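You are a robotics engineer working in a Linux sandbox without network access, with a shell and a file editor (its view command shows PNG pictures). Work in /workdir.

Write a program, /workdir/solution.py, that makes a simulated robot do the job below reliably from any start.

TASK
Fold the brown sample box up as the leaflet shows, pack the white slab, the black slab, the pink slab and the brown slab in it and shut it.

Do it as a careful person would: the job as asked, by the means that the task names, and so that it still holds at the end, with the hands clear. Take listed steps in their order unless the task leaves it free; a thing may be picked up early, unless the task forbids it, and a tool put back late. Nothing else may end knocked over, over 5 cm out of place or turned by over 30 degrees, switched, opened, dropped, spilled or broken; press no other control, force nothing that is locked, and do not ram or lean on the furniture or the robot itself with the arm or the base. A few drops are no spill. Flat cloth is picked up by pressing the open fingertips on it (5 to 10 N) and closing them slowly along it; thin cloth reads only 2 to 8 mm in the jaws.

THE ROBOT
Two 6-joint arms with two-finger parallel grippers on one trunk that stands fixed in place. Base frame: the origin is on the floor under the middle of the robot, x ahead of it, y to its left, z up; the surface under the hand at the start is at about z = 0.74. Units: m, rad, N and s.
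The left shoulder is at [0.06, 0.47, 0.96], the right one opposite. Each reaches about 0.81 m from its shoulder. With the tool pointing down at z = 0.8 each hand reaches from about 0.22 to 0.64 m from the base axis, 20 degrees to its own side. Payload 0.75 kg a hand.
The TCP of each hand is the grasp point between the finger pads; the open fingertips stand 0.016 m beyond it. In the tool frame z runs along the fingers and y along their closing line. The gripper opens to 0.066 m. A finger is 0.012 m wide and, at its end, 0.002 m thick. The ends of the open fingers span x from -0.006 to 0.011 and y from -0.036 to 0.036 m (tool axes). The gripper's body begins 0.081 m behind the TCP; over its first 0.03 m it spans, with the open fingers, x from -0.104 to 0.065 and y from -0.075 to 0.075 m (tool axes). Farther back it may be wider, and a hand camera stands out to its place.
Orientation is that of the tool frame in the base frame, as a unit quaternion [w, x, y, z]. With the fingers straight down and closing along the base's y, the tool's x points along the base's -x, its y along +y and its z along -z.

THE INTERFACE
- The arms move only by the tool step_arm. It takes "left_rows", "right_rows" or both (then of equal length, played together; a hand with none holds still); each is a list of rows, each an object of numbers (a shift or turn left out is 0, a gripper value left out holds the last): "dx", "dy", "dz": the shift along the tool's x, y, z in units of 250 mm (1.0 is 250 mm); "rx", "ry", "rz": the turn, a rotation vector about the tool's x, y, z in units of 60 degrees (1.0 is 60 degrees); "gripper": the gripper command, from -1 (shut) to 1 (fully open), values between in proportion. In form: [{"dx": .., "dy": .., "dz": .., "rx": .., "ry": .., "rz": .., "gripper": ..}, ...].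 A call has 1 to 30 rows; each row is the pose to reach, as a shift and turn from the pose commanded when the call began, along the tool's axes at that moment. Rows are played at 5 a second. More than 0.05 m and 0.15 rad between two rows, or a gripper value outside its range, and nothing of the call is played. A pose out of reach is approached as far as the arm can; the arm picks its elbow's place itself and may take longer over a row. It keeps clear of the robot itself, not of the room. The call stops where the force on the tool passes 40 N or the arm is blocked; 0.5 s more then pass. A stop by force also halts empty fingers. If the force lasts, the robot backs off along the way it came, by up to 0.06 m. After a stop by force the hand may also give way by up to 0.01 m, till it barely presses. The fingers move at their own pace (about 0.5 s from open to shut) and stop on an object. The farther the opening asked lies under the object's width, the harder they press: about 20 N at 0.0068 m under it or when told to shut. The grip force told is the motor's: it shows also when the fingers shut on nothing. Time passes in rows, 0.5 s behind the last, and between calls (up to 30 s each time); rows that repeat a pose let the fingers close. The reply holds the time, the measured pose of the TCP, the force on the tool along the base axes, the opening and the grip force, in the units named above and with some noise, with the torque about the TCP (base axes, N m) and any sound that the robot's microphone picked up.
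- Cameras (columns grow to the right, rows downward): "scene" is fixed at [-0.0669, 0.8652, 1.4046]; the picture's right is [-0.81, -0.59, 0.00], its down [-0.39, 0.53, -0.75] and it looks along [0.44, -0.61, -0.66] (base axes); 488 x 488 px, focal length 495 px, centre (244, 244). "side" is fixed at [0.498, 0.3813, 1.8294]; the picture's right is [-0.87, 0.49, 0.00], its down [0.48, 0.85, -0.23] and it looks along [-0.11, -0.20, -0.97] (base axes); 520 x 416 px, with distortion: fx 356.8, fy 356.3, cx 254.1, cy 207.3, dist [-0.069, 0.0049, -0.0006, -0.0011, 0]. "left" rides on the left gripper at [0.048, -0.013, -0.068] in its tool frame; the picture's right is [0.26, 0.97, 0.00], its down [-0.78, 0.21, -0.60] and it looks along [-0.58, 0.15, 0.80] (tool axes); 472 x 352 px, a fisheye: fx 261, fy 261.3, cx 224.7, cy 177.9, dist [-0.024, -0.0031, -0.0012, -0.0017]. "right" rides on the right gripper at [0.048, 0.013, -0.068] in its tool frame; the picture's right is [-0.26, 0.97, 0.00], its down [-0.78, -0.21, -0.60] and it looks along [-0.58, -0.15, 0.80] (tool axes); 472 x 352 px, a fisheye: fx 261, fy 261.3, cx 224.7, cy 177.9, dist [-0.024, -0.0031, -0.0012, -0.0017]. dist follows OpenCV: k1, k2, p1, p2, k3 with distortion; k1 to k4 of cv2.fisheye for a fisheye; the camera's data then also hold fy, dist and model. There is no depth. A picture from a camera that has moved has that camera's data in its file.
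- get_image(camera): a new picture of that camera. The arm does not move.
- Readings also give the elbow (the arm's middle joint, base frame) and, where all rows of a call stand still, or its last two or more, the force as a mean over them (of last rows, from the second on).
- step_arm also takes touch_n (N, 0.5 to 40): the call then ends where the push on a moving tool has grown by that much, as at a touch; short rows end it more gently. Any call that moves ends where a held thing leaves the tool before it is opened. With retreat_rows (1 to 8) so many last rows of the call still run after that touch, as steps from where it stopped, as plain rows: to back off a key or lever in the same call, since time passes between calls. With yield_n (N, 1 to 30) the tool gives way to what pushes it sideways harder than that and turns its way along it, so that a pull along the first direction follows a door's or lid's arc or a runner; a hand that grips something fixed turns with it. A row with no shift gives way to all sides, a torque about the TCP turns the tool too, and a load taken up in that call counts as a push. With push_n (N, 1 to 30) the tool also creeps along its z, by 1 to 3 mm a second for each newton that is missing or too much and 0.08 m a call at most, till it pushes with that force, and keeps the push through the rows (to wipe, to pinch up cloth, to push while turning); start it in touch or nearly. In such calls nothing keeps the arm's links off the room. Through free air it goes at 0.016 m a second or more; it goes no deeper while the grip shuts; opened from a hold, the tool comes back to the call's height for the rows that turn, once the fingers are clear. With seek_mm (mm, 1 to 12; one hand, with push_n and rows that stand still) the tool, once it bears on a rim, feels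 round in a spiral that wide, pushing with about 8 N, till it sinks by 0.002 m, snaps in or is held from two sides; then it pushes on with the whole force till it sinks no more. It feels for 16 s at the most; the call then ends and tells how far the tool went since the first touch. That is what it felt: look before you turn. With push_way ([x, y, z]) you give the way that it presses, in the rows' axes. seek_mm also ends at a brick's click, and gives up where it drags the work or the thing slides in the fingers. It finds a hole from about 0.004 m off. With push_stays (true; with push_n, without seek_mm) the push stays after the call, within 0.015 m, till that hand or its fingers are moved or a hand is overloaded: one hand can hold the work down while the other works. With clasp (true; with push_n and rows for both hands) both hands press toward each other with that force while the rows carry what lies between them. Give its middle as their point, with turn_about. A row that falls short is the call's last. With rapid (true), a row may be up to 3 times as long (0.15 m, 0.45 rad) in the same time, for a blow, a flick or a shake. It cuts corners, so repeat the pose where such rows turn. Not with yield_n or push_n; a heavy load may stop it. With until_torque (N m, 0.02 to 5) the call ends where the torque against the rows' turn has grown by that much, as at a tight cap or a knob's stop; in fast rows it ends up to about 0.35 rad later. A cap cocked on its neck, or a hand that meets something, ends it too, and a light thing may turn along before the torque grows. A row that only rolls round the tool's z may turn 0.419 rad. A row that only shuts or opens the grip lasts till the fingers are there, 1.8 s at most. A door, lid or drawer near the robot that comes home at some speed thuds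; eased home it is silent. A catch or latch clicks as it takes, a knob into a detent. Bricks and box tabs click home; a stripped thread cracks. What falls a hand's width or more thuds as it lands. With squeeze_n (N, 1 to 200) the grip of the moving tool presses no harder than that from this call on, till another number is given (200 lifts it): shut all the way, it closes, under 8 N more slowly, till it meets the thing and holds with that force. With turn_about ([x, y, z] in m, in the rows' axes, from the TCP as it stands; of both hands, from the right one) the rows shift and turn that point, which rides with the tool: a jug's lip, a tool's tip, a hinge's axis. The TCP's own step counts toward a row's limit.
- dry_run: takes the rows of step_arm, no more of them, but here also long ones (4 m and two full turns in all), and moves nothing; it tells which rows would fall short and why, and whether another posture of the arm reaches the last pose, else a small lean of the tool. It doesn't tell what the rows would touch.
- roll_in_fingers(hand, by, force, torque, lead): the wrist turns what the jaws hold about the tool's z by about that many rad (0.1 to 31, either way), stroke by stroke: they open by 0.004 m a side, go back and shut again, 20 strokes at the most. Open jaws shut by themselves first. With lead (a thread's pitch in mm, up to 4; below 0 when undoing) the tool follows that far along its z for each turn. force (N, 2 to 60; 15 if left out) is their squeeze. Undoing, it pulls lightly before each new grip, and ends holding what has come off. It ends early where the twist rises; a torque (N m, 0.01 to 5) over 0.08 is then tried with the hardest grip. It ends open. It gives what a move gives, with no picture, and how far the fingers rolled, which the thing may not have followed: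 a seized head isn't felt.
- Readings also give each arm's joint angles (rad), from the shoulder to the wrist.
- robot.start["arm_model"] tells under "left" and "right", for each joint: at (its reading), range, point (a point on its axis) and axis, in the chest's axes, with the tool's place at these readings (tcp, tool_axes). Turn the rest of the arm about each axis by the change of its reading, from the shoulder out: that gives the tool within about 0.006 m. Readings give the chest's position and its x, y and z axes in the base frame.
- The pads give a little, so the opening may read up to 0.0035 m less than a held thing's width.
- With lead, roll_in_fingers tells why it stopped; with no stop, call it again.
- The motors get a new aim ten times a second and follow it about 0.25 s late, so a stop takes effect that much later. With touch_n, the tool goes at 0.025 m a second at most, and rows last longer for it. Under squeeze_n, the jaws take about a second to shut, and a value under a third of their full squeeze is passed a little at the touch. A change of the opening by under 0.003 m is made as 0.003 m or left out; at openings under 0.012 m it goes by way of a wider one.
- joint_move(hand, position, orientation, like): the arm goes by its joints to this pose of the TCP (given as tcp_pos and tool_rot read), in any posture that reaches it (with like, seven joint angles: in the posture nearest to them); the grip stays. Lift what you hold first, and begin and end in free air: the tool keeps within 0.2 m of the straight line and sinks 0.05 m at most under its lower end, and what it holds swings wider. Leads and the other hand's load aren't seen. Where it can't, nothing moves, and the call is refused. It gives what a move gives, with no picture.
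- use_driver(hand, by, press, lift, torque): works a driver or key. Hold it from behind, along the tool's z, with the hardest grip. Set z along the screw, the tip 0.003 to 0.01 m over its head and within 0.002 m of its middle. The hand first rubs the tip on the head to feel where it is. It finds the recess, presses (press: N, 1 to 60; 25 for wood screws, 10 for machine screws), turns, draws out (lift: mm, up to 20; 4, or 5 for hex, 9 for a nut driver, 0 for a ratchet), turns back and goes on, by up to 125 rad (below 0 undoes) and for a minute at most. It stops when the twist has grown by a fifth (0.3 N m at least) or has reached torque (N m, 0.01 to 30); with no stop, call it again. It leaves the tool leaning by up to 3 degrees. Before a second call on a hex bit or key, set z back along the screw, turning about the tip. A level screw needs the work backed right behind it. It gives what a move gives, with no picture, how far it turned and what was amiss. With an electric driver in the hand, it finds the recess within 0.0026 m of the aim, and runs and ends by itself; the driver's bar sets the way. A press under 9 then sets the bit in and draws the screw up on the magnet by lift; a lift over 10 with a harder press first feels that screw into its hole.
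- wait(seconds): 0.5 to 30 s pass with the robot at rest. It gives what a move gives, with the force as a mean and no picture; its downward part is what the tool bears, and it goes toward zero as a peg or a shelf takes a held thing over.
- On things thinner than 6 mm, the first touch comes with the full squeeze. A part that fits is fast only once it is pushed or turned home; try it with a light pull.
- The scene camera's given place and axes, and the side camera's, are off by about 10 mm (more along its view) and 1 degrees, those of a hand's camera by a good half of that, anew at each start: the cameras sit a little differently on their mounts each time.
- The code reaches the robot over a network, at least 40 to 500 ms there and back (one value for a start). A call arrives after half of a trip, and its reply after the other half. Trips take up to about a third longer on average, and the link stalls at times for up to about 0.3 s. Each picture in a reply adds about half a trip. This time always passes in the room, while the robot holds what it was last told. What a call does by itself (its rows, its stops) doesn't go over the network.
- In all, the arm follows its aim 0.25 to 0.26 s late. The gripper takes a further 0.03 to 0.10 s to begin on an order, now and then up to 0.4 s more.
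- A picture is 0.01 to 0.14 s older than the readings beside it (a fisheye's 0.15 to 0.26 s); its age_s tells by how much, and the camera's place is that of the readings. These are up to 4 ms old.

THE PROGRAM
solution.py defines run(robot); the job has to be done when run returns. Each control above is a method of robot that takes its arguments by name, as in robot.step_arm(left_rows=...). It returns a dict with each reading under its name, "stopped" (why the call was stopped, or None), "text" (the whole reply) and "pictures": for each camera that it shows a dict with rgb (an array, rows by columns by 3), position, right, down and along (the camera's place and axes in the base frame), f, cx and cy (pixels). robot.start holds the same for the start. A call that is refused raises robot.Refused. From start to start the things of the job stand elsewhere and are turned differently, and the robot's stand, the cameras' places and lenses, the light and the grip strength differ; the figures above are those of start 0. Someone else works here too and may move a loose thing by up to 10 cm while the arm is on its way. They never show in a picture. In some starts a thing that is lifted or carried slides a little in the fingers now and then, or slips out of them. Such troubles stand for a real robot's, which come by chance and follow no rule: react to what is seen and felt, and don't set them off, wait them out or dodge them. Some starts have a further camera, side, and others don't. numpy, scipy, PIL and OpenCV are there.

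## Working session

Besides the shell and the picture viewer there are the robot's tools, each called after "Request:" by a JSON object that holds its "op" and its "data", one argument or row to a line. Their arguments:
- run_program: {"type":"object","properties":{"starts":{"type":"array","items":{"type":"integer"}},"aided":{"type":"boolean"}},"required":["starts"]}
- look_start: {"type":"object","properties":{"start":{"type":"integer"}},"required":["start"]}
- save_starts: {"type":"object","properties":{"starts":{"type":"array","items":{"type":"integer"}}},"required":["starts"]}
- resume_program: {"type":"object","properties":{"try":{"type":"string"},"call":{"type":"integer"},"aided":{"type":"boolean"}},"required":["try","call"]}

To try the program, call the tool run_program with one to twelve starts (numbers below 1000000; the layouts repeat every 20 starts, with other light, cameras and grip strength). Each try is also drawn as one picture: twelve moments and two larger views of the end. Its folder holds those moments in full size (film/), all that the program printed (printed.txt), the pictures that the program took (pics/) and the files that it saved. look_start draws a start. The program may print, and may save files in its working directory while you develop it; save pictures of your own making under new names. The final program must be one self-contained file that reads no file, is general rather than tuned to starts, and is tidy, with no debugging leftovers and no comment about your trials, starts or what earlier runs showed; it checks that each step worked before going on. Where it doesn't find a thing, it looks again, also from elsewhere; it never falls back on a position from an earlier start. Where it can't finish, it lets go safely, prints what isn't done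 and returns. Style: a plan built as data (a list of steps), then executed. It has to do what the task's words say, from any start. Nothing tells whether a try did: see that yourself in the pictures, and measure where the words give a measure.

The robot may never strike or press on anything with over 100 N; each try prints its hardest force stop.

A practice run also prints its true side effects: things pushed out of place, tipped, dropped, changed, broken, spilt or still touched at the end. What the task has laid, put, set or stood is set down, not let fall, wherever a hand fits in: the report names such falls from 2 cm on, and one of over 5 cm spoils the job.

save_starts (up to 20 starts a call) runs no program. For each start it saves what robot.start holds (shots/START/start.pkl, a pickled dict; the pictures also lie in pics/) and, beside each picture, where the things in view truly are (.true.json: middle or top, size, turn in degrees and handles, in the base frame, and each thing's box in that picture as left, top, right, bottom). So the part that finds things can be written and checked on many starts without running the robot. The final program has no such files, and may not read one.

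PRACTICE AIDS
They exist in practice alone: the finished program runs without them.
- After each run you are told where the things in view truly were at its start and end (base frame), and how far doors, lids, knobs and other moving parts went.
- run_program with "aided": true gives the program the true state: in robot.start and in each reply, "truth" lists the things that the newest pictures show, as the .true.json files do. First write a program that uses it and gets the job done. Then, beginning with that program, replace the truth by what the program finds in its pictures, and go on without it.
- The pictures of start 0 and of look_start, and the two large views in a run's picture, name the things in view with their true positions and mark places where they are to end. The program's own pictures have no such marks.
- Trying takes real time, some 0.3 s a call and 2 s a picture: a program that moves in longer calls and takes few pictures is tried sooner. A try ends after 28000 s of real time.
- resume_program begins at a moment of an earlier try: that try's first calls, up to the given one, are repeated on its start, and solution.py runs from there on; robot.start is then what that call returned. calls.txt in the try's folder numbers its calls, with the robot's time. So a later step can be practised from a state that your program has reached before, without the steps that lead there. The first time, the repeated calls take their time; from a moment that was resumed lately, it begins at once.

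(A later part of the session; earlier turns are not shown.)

```bash
cd /workdir; ls -la src; wc -l src/*.py
```

```text
total 240
drwxr-xr-x 2 agent agent  4096 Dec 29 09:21 .
drwxr-xr-x 9 agent agent  4096 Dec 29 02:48 ..
-rw-r--r-- 1 agent agent  4340 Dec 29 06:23 a_kin.py
-rw-r--r-- 1 agent agent   652 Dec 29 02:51 b.py
-rw-r--r-- 1 agent agent 12034 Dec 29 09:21 b_motion.py
-rw-r--r-- 1 agent agent  1044 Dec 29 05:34 body_close.txt
-rw-r--r-- 1 agent agent  1396 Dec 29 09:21 body_probe.txt
-rw-r--r-- 1 agent agent   959 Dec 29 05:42 body_x.txt
-rw-r--r-- 1 agent agent  7182 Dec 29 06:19 c_box.py
-rw-r--r-- 1 agent agent 19401 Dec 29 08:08 d_vision.py
-rw-r--r-- 1 agent agent  8663 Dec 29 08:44 dev.py
-rw-r--r-- 1 agent agent   538 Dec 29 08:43 ed.py
-rw-r--r-- 1 agent agent 18297 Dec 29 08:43 f_scripts.py
-rw-r--r-- 1 agent agent  5406 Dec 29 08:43 g_work.py
-rw-r--r-- 1 agent agent 13106 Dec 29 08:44 h_job.py
-rw-r--r-- 1 agent agent  4120 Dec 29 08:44 i_plan.py
-rw-r--r-- 1 agent agent   788 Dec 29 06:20 lib.py
-rwxr-xr-x 1 agent agent   110 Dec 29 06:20 mk.sh
-rw-r--r-- 1 agent agent  1699 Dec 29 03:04 t_all.py
-rw-r--r-- 1 agent agent  1547 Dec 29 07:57 t_bundle.py
-rw-r--r-- 1 agent agent  2946 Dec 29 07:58 t_bundle2.py
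-rw-r--r-- 1 agent agent  2406 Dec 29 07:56 t_cal.py
-rw-r--r-- 1 agent agent   593 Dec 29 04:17 t_col.py
-rw-r--r-- 1 agent agent   666 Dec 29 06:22 t_dry.py
-rw-r--r-- 1 agent agent   553 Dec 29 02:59 t_first.py
-rw-r--r-- 1 agent agent  1150 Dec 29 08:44 t_job.py
-rw-r--r-- 1 agent agent  1255 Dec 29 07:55 t_joint.py
-rw-r--r-- 1 agent agent   759 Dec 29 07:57 t_joint2.py
-rw-r--r-- 1 agent agent   626 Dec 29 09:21 t_joint3.py
-rw-r--r-- 1 agent agent   469 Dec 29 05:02 t_jump.py
-rw-r--r-- 1 agent agent   380 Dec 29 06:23 t_p2.py
-rw-r--r-- 1 agent agent  1193 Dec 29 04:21 t_pick.py
-rw-r--r-- 1 agent agent   883 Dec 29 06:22 t_place.py
-rw-r--r-- 1 agent agent   639 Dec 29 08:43 t_place2.py
-rw-r--r-- 1 agent agent   671 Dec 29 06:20 t_shut.py
-rw-r--r-- 1 agent agent  1391 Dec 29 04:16 t_slab.py
-rw-r--r-- 1 agent agent   832 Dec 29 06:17 t_stand.py
-rw-r--r-- 1 agent agent  1366 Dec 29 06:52 t_sur.py
-rw-r--r-- 1 agent agent  1396 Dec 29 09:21 x_exp.py
-rw-r--r-- 1 agent agent  2793 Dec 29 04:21 x_run.py
-rw-r--r-- 1 agent agent  1100 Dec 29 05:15 x_seq.py
   138 src/a_kin.py
    12 src/b.py
   242 src/b_motion.py
   160 src/c_box.py
   326 src/d_vision.py
   121 src/dev.py
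     9 src/ed.py
   345 src/f_scripts.py
   116 src/g_work.py
   263 src/h_job.py
    79 src/i_plan.py
    15 src/lib.py
    25 src/t_all.py
    27 src/t_bundle.py
    45 src/t_bundle2.py
    42 src/t_cal.py
    12 src/t_col.py
     9 src/t_dry.py
     6 src/t_first.py
    18 src/t_job.py
    24 src/t_joint.py
    12 src/t_joint2.py
    10 src/t_joint3.py
     8 src/t_jump.py
     5 src/t_p2.py
    20 src/t_pick.py
    15 src/t_place.py
    12 src/t_place2.py
    11 src/t_shut.py
    18 src/t_slab.py
    18 src/t_stand.py
    25 src/t_sur.py
    15 src/x_exp.py
    50 src/x_run.py
    12 src/x_seq.py
  2265 total
```

```bash
cd /workdir/src; cat a_kin.py b_motion.py
```

```text
"""Folds the sample box as its leaflet shows, packs the four slabs and shuts the lid.

The left hand does the folding; the right hand brings each slab within its reach. The job is a list of steps (PLAN).
Each step is a script of moves, worked out from a model of the box that is fitted to the hand camera's pictures, and
each is checked in new pictures before the next begins. Lengths are in m; the angles of creases are in degrees.
"""
import math
import re
from collections import Counter, namedtuple
from functools import partial
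from itertools import product
from types import SimpleNamespace

import cv2
import numpy as np
from scipy.ndimage import gaussian_filter1d, minimum_filter1d
from scipy.optimize import least_squares
from scipy.spatial.transform import Rotation

EX, EY, EZ = np.eye(3)
NONE = np.zeros(3)
HANDS = ("left", "right")
TABLE = 0.740


class Failed(Exception):
    """A try at a step went wrong."""


class NoRoom(Failed):
    """The arm cannot do a thing where the thing stands."""


class Lost(Exception):
    """A thing cannot be found."""


# ---------------------------------------------------------------- geometry

def rot(v):
    return Rotation.from_rotvec(v).as_matrix()


def rotvec(R):
    return Rotation.from_matrix(R).as_rotvec()


def turn(axis, degrees):
    return rot(np.asarray(axis, float) * math.radians(degrees))


def Rx(a):
    c, s = math.cos(a), math.sin(a)
    return np.array([[1, 0, 0], [0, c, -s], [0, s, c]])


def Ry(a):
    c, s = math.cos(a), math.sin(a)
    return np.array([[c, 0, s], [0, 1, 0], [-s, 0, c]])


def Rz(a):
    c, s = math.cos(a), math.sin(a)
    return np.array([[c, -s, 0], [s, c, 0], [0, 0, 1]])


def unit(v):
    return np.asarray(v, float) / np.linalg.norm(v)


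def flat(xy, z=0.0):
    return np.array([xy[0], xy[1], z])


def wrapped(angle, period=2 * math.pi):
    return (angle + period / 2) % period - period / 2


# ---------------------------------------------------------------- the arms' kinematics

SHOULDER = {"left": np.array([0.06, 0.47, 0.96]), "right": np.array([0.06, -0.47, 0.96])}
SIGNS = {"left": np.array([-1, 1, 1, -1, 1, -1]), "right": np.array([1, 1, 1, 1, 1, 1])}
UPPER, FORE, HAND, CRANK = 0.3059, 0.300, 0.1997, 0.1959
LIMITS = np.array([[-3.05, 3.05], [-1.81, 1.22], [0.04, 3.10], [-3.05, 3.05], [-1.83, 2.19], [-3.05, 3.05]])


def chain(hand, q):
    """TCP place, tool axes, and the joints' points and axes; q: six angles in the right arm's signs."""
    R1 = Rz(q[0])
    shoulder = SHOULDER[hand]
    elbow = shoulder + R1 @ Ry(q[1] + CRANK)[:, 2] * UPPER
    R3 = R1 @ Ry(q[1] + q[2])
    wrist = elbow + R3[:, 2] * FORE
    R4 = R3 @ Rz(q[3])
    R6 = R4 @ Ry(q[4]) @ Rz(q[5])
    points = np.array([shoulder, shoulder, elbow, wrist, wrist, wrist])
    axes = np.array([EZ, R1[:, 1], R1[:, 1], R3[:, 2], R4[:, 1], R6[:, 2]])
    return wrist + R6[:, 2] * HAND, R6, points, axes


def fk(hand, q):
    return chain(hand, q)[:2]


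def jacobian(hand, q):
    p, _, points, axes = chain(hand, q)
    return np.vstack([np.cross(axes, p - points).T, axes.T])


def ik(hand, p, R):
    """The two elbow-up postures that give a pose, whatever the joints' ranges; none if it is too far away."""
    w = p - R[:, 2] * HAND - SHOULDER[hand]
    d = np.linalg.norm(w)
    if not 0.1 < d < UPPER + FORE - 0.002:
        return []
    q0 = math.atan2(w[1], w[0])
    lean = math.atan2(math.hypot(w[0], w[1]), w[2])
    q1 = lean - math.acos((UPPER ** 2 + d * d - FORE ** 2) / (2 * UPPER * d)) - CRANK
    q2 = math.pi - math.acos((UPPER ** 2 + FORE ** 2 - d * d) / (2 * UPPER * FORE)) + CRANK
    M = (Rz(q0) @ Ry(q1 + q2)).T @ R
    q4 = math.atan2(math.hypot(M[0, 2], M[1, 2]), M[2, 2])
    q3, q5 = math.atan2(M[1, 2], M[0, 2]), math.atan2(M[2, 1], -M[2, 0])
    return [np.array([q0, q1, q2, q3, q4, q5]),
            np.array([q0, q1, q2, wrapped(q3 + math.pi), -q4, wrapped(q5 + math.pi)])]


def leeway(q):
    """How far the postures keep from the ends of the joints' ranges."""
    return np.minimum(q - LIMITS[:, 0], LIMITS[:, 1] - q).min()


def joints_of(reply, hand):
    return np.delete(np.array(reply[hand + "_joint angles"], float), 2) * SIGNS[hand]


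def pose_of(reply, hand):
    w, x, y, z = reply[hand + "_tool_rot"]
    return np.array(reply[hand + "_tcp_pos"], float), Rotation.from_quat([x, y, z, w]).as_matrix()


# ---------------------------------------------------------------- moving

TIP, TIP_X, OPEN = 0.016, 0.0027, 0.066
# How far each joint rests from its command (rad): at no load, and more for each m of the links' levers.
SAG = np.array([[0, -0.0017, -0.002, -0.0004, -0.0005, -0.001], [0, -0.0214, -0.0073, -0.08, -0.025, 0]])
FRICTION = np.array([[0.0025, 0.0085, 0.0059, 0.0015, 0.004, 0.0033], [0, 0.0112, 0.002, 0, 0, 0]])
LINK_WEIGHTS = np.array([[0, 1, 0, 0, 0, 0], [0, 1, 1, 0, 0, 0], [0, 1.3, 1.3, 1.3, 1.3, 0]])
STIFFNESS = np.array([80.0, 180.0, 330.0, 20.0, 50.0, 20.0])
ROW_KEYS = ("dx", "dy", "dz", "rx", "ry", "rz")
FINGERS = np.array([(TIP_X, y, TIP) for y in (-0.003, 0.003)] + list(product((-0.02, 0.025), (-0.021, 0.021), [-0.04])))
GRIPPER = np.array([(0.06, 0, -0.06)] + list(product((-0.104, 0.065), (-0.075, 0.075), (-0.081, -0.111))))
NEAREST_X, PLATFORM_TOP, FARTHEST_X = 0.188, 0.868, 0.575

# A pose of the tool, with the jaws' gap and the force that the fingertips are to press down with.
Pose = namedtuple("Pose", "p R gap press", defaults=(0.0,))
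# Poses to pass through: the longest step and turn per row, the squeeze, whether the jaws are to wait for the arm,
# and the range that the gap has to lie in afterwards.
Move = namedtuple("Move", "path step turn squeeze in_step holds", defaults=(0.025, 0.11, 200, False, None))
Row = namedtuple("Row", "q gap press side command")


def between(a, b, step, angle):
    """Poses from a to b, without a."""
    w = rotvec(b.R @ a.R.T)
    n = max(1, math.ceil(max(np.linalg.norm(b.p - a.p) / step, np.linalg.norm(w) / angle,
                             abs(b.press - a.press) / 5) - 1e-6))
    return [Pose(a.p + (b.p - a.p) * s, rot(w * s) @ a.R, a.gap + (b.gap - a.gap) * s,
                 a.press + (b.press - a.press) * s) for s in np.arange(1, n + 1) / n]


def hull(pose):
    """Points round the gripper, the two fingertips first."""
    return np.vstack([FINGERS + np.sign(FINGERS) * EY * pose.gap / 2, GRIPPER]) @ pose.R.T + pose.p


def on_platform(pose):
    """How far the gripper would reach into the robot's own platform."""
    x, _, z = hull(pose).T
    return max(0, np.max(np.minimum(NEAREST_X - x, PLATFORM_TOP - z)))


def cramped(pose):
    """How far the gripper would reach into the table, or into where the leaflet may stand."""
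    x, y, z = hull(pose).T
    return max(0, TABLE + 0.003 - z[2:].min(), np.max(np.minimum(x - FARTHEST_X - 0.35 * (z - TABLE), y + 0.03)))


def levers(hand, q):
    """The weighted levers of upper arm, forearm and hand about each joint."""
    p, _, points, axes = chain(hand, q)
    middles = (points[1:4] + np.vstack([points[2:4], p])) / 2
    return np.sum(np.cross(axes, points - middles[:, None])[..., 2] * LINK_WEIGHTS, 0)


class Arm:
    """One arm's aim, and the command that makes its soft joints come to rest on that aim."""

    def __init__(self, hand, reply, world):
        self.hand, self.world = hand, world
        self.read(reply)
        self.bias = np.zeros((2, 6))
        self.last = self.row(Row(self.q, self.gap, 0.0, np.zeros(6), None), self.q, self.gap, 0.0)

    def read(self, reply):
        self.q = joints_of(reply, self.hand)
        self.gap = reply[self.hand + "_finger_gap"]

    def pose_at(self, q, gap, press=0.0):
        """Where the tool truly is when the joints read q."""
        error = self.world.x[self.hand]
        p, R = fk(self.hand, q + error[:6])
        return Pose(p + error[6:9], R, gap, press)

    @property
    def aim(self):
        return self.pose_at(*self.last[:3])

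    def postures(self, pose):
        error = self.world.x[self.hand]
        return [q - error[:6] for q in ik(self.hand, pose.p - error[6:9], pose.R)]

    def solve(self, pose, near):
        q = min(self.postures(pose), key=lambda q: np.sum(wrapped(q - near) ** 2), default=None)
        if q is None:
            raise Failed("the %s hand cannot reach %s" % (self.hand, pose.p.round(3)))
        return near + wrapped(q - near)

    def bend(self, pose, q):
        """The joints that come nearest to the pose with the forearm's roll as it is in q."""
        q, free, weight = q.copy(), [0, 1, 2, 4, 5], np.array([100.0] * 3 + [1.0] * 3)
        for _ in range(5):
            here = self.pose_at(q, pose.gap)
            miss = np.r_[pose.p - here.p, rotvec(pose.R @ here.R.T)] * weight
            q[free] += np.linalg.lstsq(jacobian(self.hand, q)[:, free] * weight[:, None], miss, rcond=None)[0]
        return q

    def follow(self, poses, start):
        """The joints along the poses; where the wrist comes straight, it passes through instead of whirling."""
        qs = [start]
        for pose in poses:
            qs.append(self.solve(pose, qs[-1]))
        bends = np.array(qs)[:, 4]
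        if np.abs(bends).min() > 0.13 and bends[0] * bends[-1] > 0:
            return qs[1:]
        end = min(self.postures(poses[-1]), key=lambda q: abs(wrapped(q[3] - start[3])))
        roll = wrapped(end[3] - start[3]) * np.clip(abs(end[4]) / 0.1 - 1, 0, 1)
        share = np.cumsum([np.linalg.norm(a[:3] - b[:3]) + 1e-6 for a, b in zip(qs, qs[1:])])
        qs = [start]
        for pose, s in zip(poses, share / share[-1]):
            qs.append(self.bend(pose, np.r_[qs[-1][:3], start[3] + roll * s, qs[-1][4:]]))
        return qs[1:]

    def track(self, move, pose, q):
        """The poses and joints of a move's rows, spaced more closely if a joint would have to hurry."""
        def spaced(factor):
            poses = [p for a, b in zip([pose] + move.path, move.path)
                     for p in between(a, b, move.step / factor, move.turn / factor)]
            return poses, self.follow(poses, q)

        poses, qs = spaced(1)
        hurry = np.abs(np.diff([q] + qs, axis=0)).max() / 0.25
        return (poses, qs) if hurry < 1 else spaced(min(4, 2 * hurry))

    def awkwardness(self, moves, start):
        """How badly the moves suit the arm when it begins them in this posture."""
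        poses, qs = [moves[0].path[0]], [start]
        try:
            for move in moves:
                more_poses, more_qs = self.track(move, poses[-1], qs[-1])
                poses, qs = poses + more_poses, qs + more_qs
        except Failed:
            return math.inf
        qs = np.array(qs)
        if leeway(qs) < 0.03:
            return math.inf
        astray = max(np.linalg.norm(self.pose_at(q, 0).R - pose.R) for q, pose in zip(qs, poses))
        barred = max(on_platform(Pose(*fk(self.hand, q), pose.gap)) for q, pose in zip(qs, poses))
        return (2000 * barred + 100 * max(map(cramped, poses)) + 10 * astray + 5 * max(0, 0.3 - leeway(qs))
                + 2 * max(0, 0.35 - np.abs(qs[:, 4]).min()) + 5 * max(0, 0.5 - qs[:, 2].min())
                + 0.2 * np.abs(qs[:, 3]).max() + 0.1 * np.abs(qs[:, 5]).max())

    def easiest(self, scripts, easy=0.0):
        """The awkwardness, index and first posture of the first easy list of moves, or else of the easiest."""
        best = (math.inf, None, None)
        for index, moves in enumerate(scripts):
            for q in self.postures(moves[0].path[0]):
                best = min(best, (self.awkwardness(moves, q), index, q), key=lambda option: option[0])
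            if best[0] < easy:
                break
        return best

    def row(self, last, q, gap, press):
        side = np.clip(last.side + (q - last.q) / 0.002, -1, 1)
        load = jacobian(self.hand, q).T @ np.r_[-EZ, np.cross(fk(self.hand, q)[1][:, 2] * TIP, -EZ)] * press
        lever = levers(self.hand, q)
        sag, friction = self.bias + [SAG[0] + SAG[1] * lever, FRICTION[0] + FRICTION[1] * np.abs(lever)]
        return Row(q, gap, press, side, fk(self.hand, q + sag + friction * side + load / STIFFNESS))

    def rows(self, move):
        rows = [self.last]
        for pose, q in zip(*self.track(move, self.aim, self.last.q)):
            old = rows[-1]
            for count in range(max(1, math.ceil(np.abs(q - old.q).max() / 0.25)), 100):
                new = [old]
                for s in np.arange(1, count + 1) / count:
                    new.append(self.row(new[-1], *(a + (b - a) * s for a, b in zip(old, (q, pose.gap, pose.press)))))
                if all(np.linalg.norm(a.command[0] - b.command[0]) < 0.04
                       and np.linalg.norm(rotvec(a.command[1] @ b.command[1].T)) < 0.14 for a, b in zip(new, new[1:])):
                    break
            rows += new[1:]
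        if move.in_step:
            return [row._replace(gap=before.gap) for before, row in zip(rows, rows[1:] + rows[-1:])]
        return rows[1:]

    def trim(self, gain=0.25):
        """In free air: learns what is left between aim and reading, for the way that each joint has just gone."""
        left = np.clip(self.last.q - self.q, -0.02, 0.02) * (np.abs(self.last.side) > 0.9)
        self.bias = self.bias + gain / 2 * np.array([left, left * self.last.side])


class Body:
    """Moves the arms."""

    def __init__(self, robot, world):
        self.robot, self.reply = robot, robot.start
        self.arms = {hand: Arm(hand, robot.start, world) for hand in HANDS}

    def call(self, control, **arguments):
        try:
            self.reply = getattr(self.robot, control)(**arguments)
        except self.robot.Refused as refusal:
            raise Failed(str(refusal))
        for arm in self.arms.values():
            arm.read(self.reply)
        return self.reply

    def play(self, hand, move):
        """Makes the move; it has failed if the arm is stopped or the jaws do not hold what they should."""
        arm = self.arms[hand]
        rows, restarts = arm.rows(move), 0
        while rows:
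            p0, R0 = arm.last.command
            part = [dict(zip(ROW_KEYS, np.r_[R0.T @ (p - p0) / 0.25, rotvec(R0.T @ R) / math.radians(60)].tolist()),
                         gripper=float(np.clip(2 * gap / OPEN - 1, -1, 1))) for _, gap, _, _, (p, R) in rows[:30]]
            reply = self.call("step_arm", squeeze_n=move.squeeze, **{hand + "_rows": part})
            short = re.search(r"out of reach.*", reply["text"])
            trouble = reply["stopped"] or (short and short.group(0))
            found = re.search(r"row (\d+)", reply["stopped"] or "")
            done = min(int(found.group(1)), len(part)) if found else len(part)
            arm.last, rows = rows[done - 1], rows[done - bool(trouble):]
            if trouble:
                arm.last = arm.last._replace(q=arm.q, press=0.0, command=pose_of(reply, hand))
                restarts += 1
                if "left the tool" not in trouble or restarts > 4 or move.holds and arm.gap < move.holds[0]:
                    raise Failed(trouble)
        if move.holds and not move.holds[0] < arm.gap < move.holds[1]:
            raise Failed("the %s hand's jaws stand at %.1f mm" % (hand, arm.gap * 1000))

    def home_in(self, hand):
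        """In free air: corrects the command till the readings show the fingertips at their aim."""
        arm = self.arms[hand]
        aim = arm.aim
        for _ in range(4):
            if np.linalg.norm(hull(arm.pose_at(arm.q, aim.gap))[:2] - hull(aim)[:2], axis=1).max() < 0.001:
                break
            arm.trim(0.9)
            arm.last = arm.last._replace(q=arm.q)
            self.play(hand, Move([aim]))

    def travel(self, hand, q):
        """Goes through free air to a posture, straight in the joints."""
        arm = self.arms[hand]
        row = arm.row(arm.last, q, arm.last.gap, 0.0)
        reply = self.call("joint_move", hand=hand, position=row.command[0].tolist(),
                          orientation=np.roll(Rotation.from_matrix(row.command[1]).as_quat(), 1).tolist(),
                          like=np.insert(q * SIGNS[hand], 2, 0).tolist())
        arm.last = row
        if reply["stopped"] or np.abs(wrapped(arm.q - q)).max() > 0.3:
            arm.last = row._replace(q=arm.q, command=pose_of(reply, hand) if reply["stopped"] else row.command)
            raise Failed(reply["stopped"] or "the %s arm took another posture" % hand)
```

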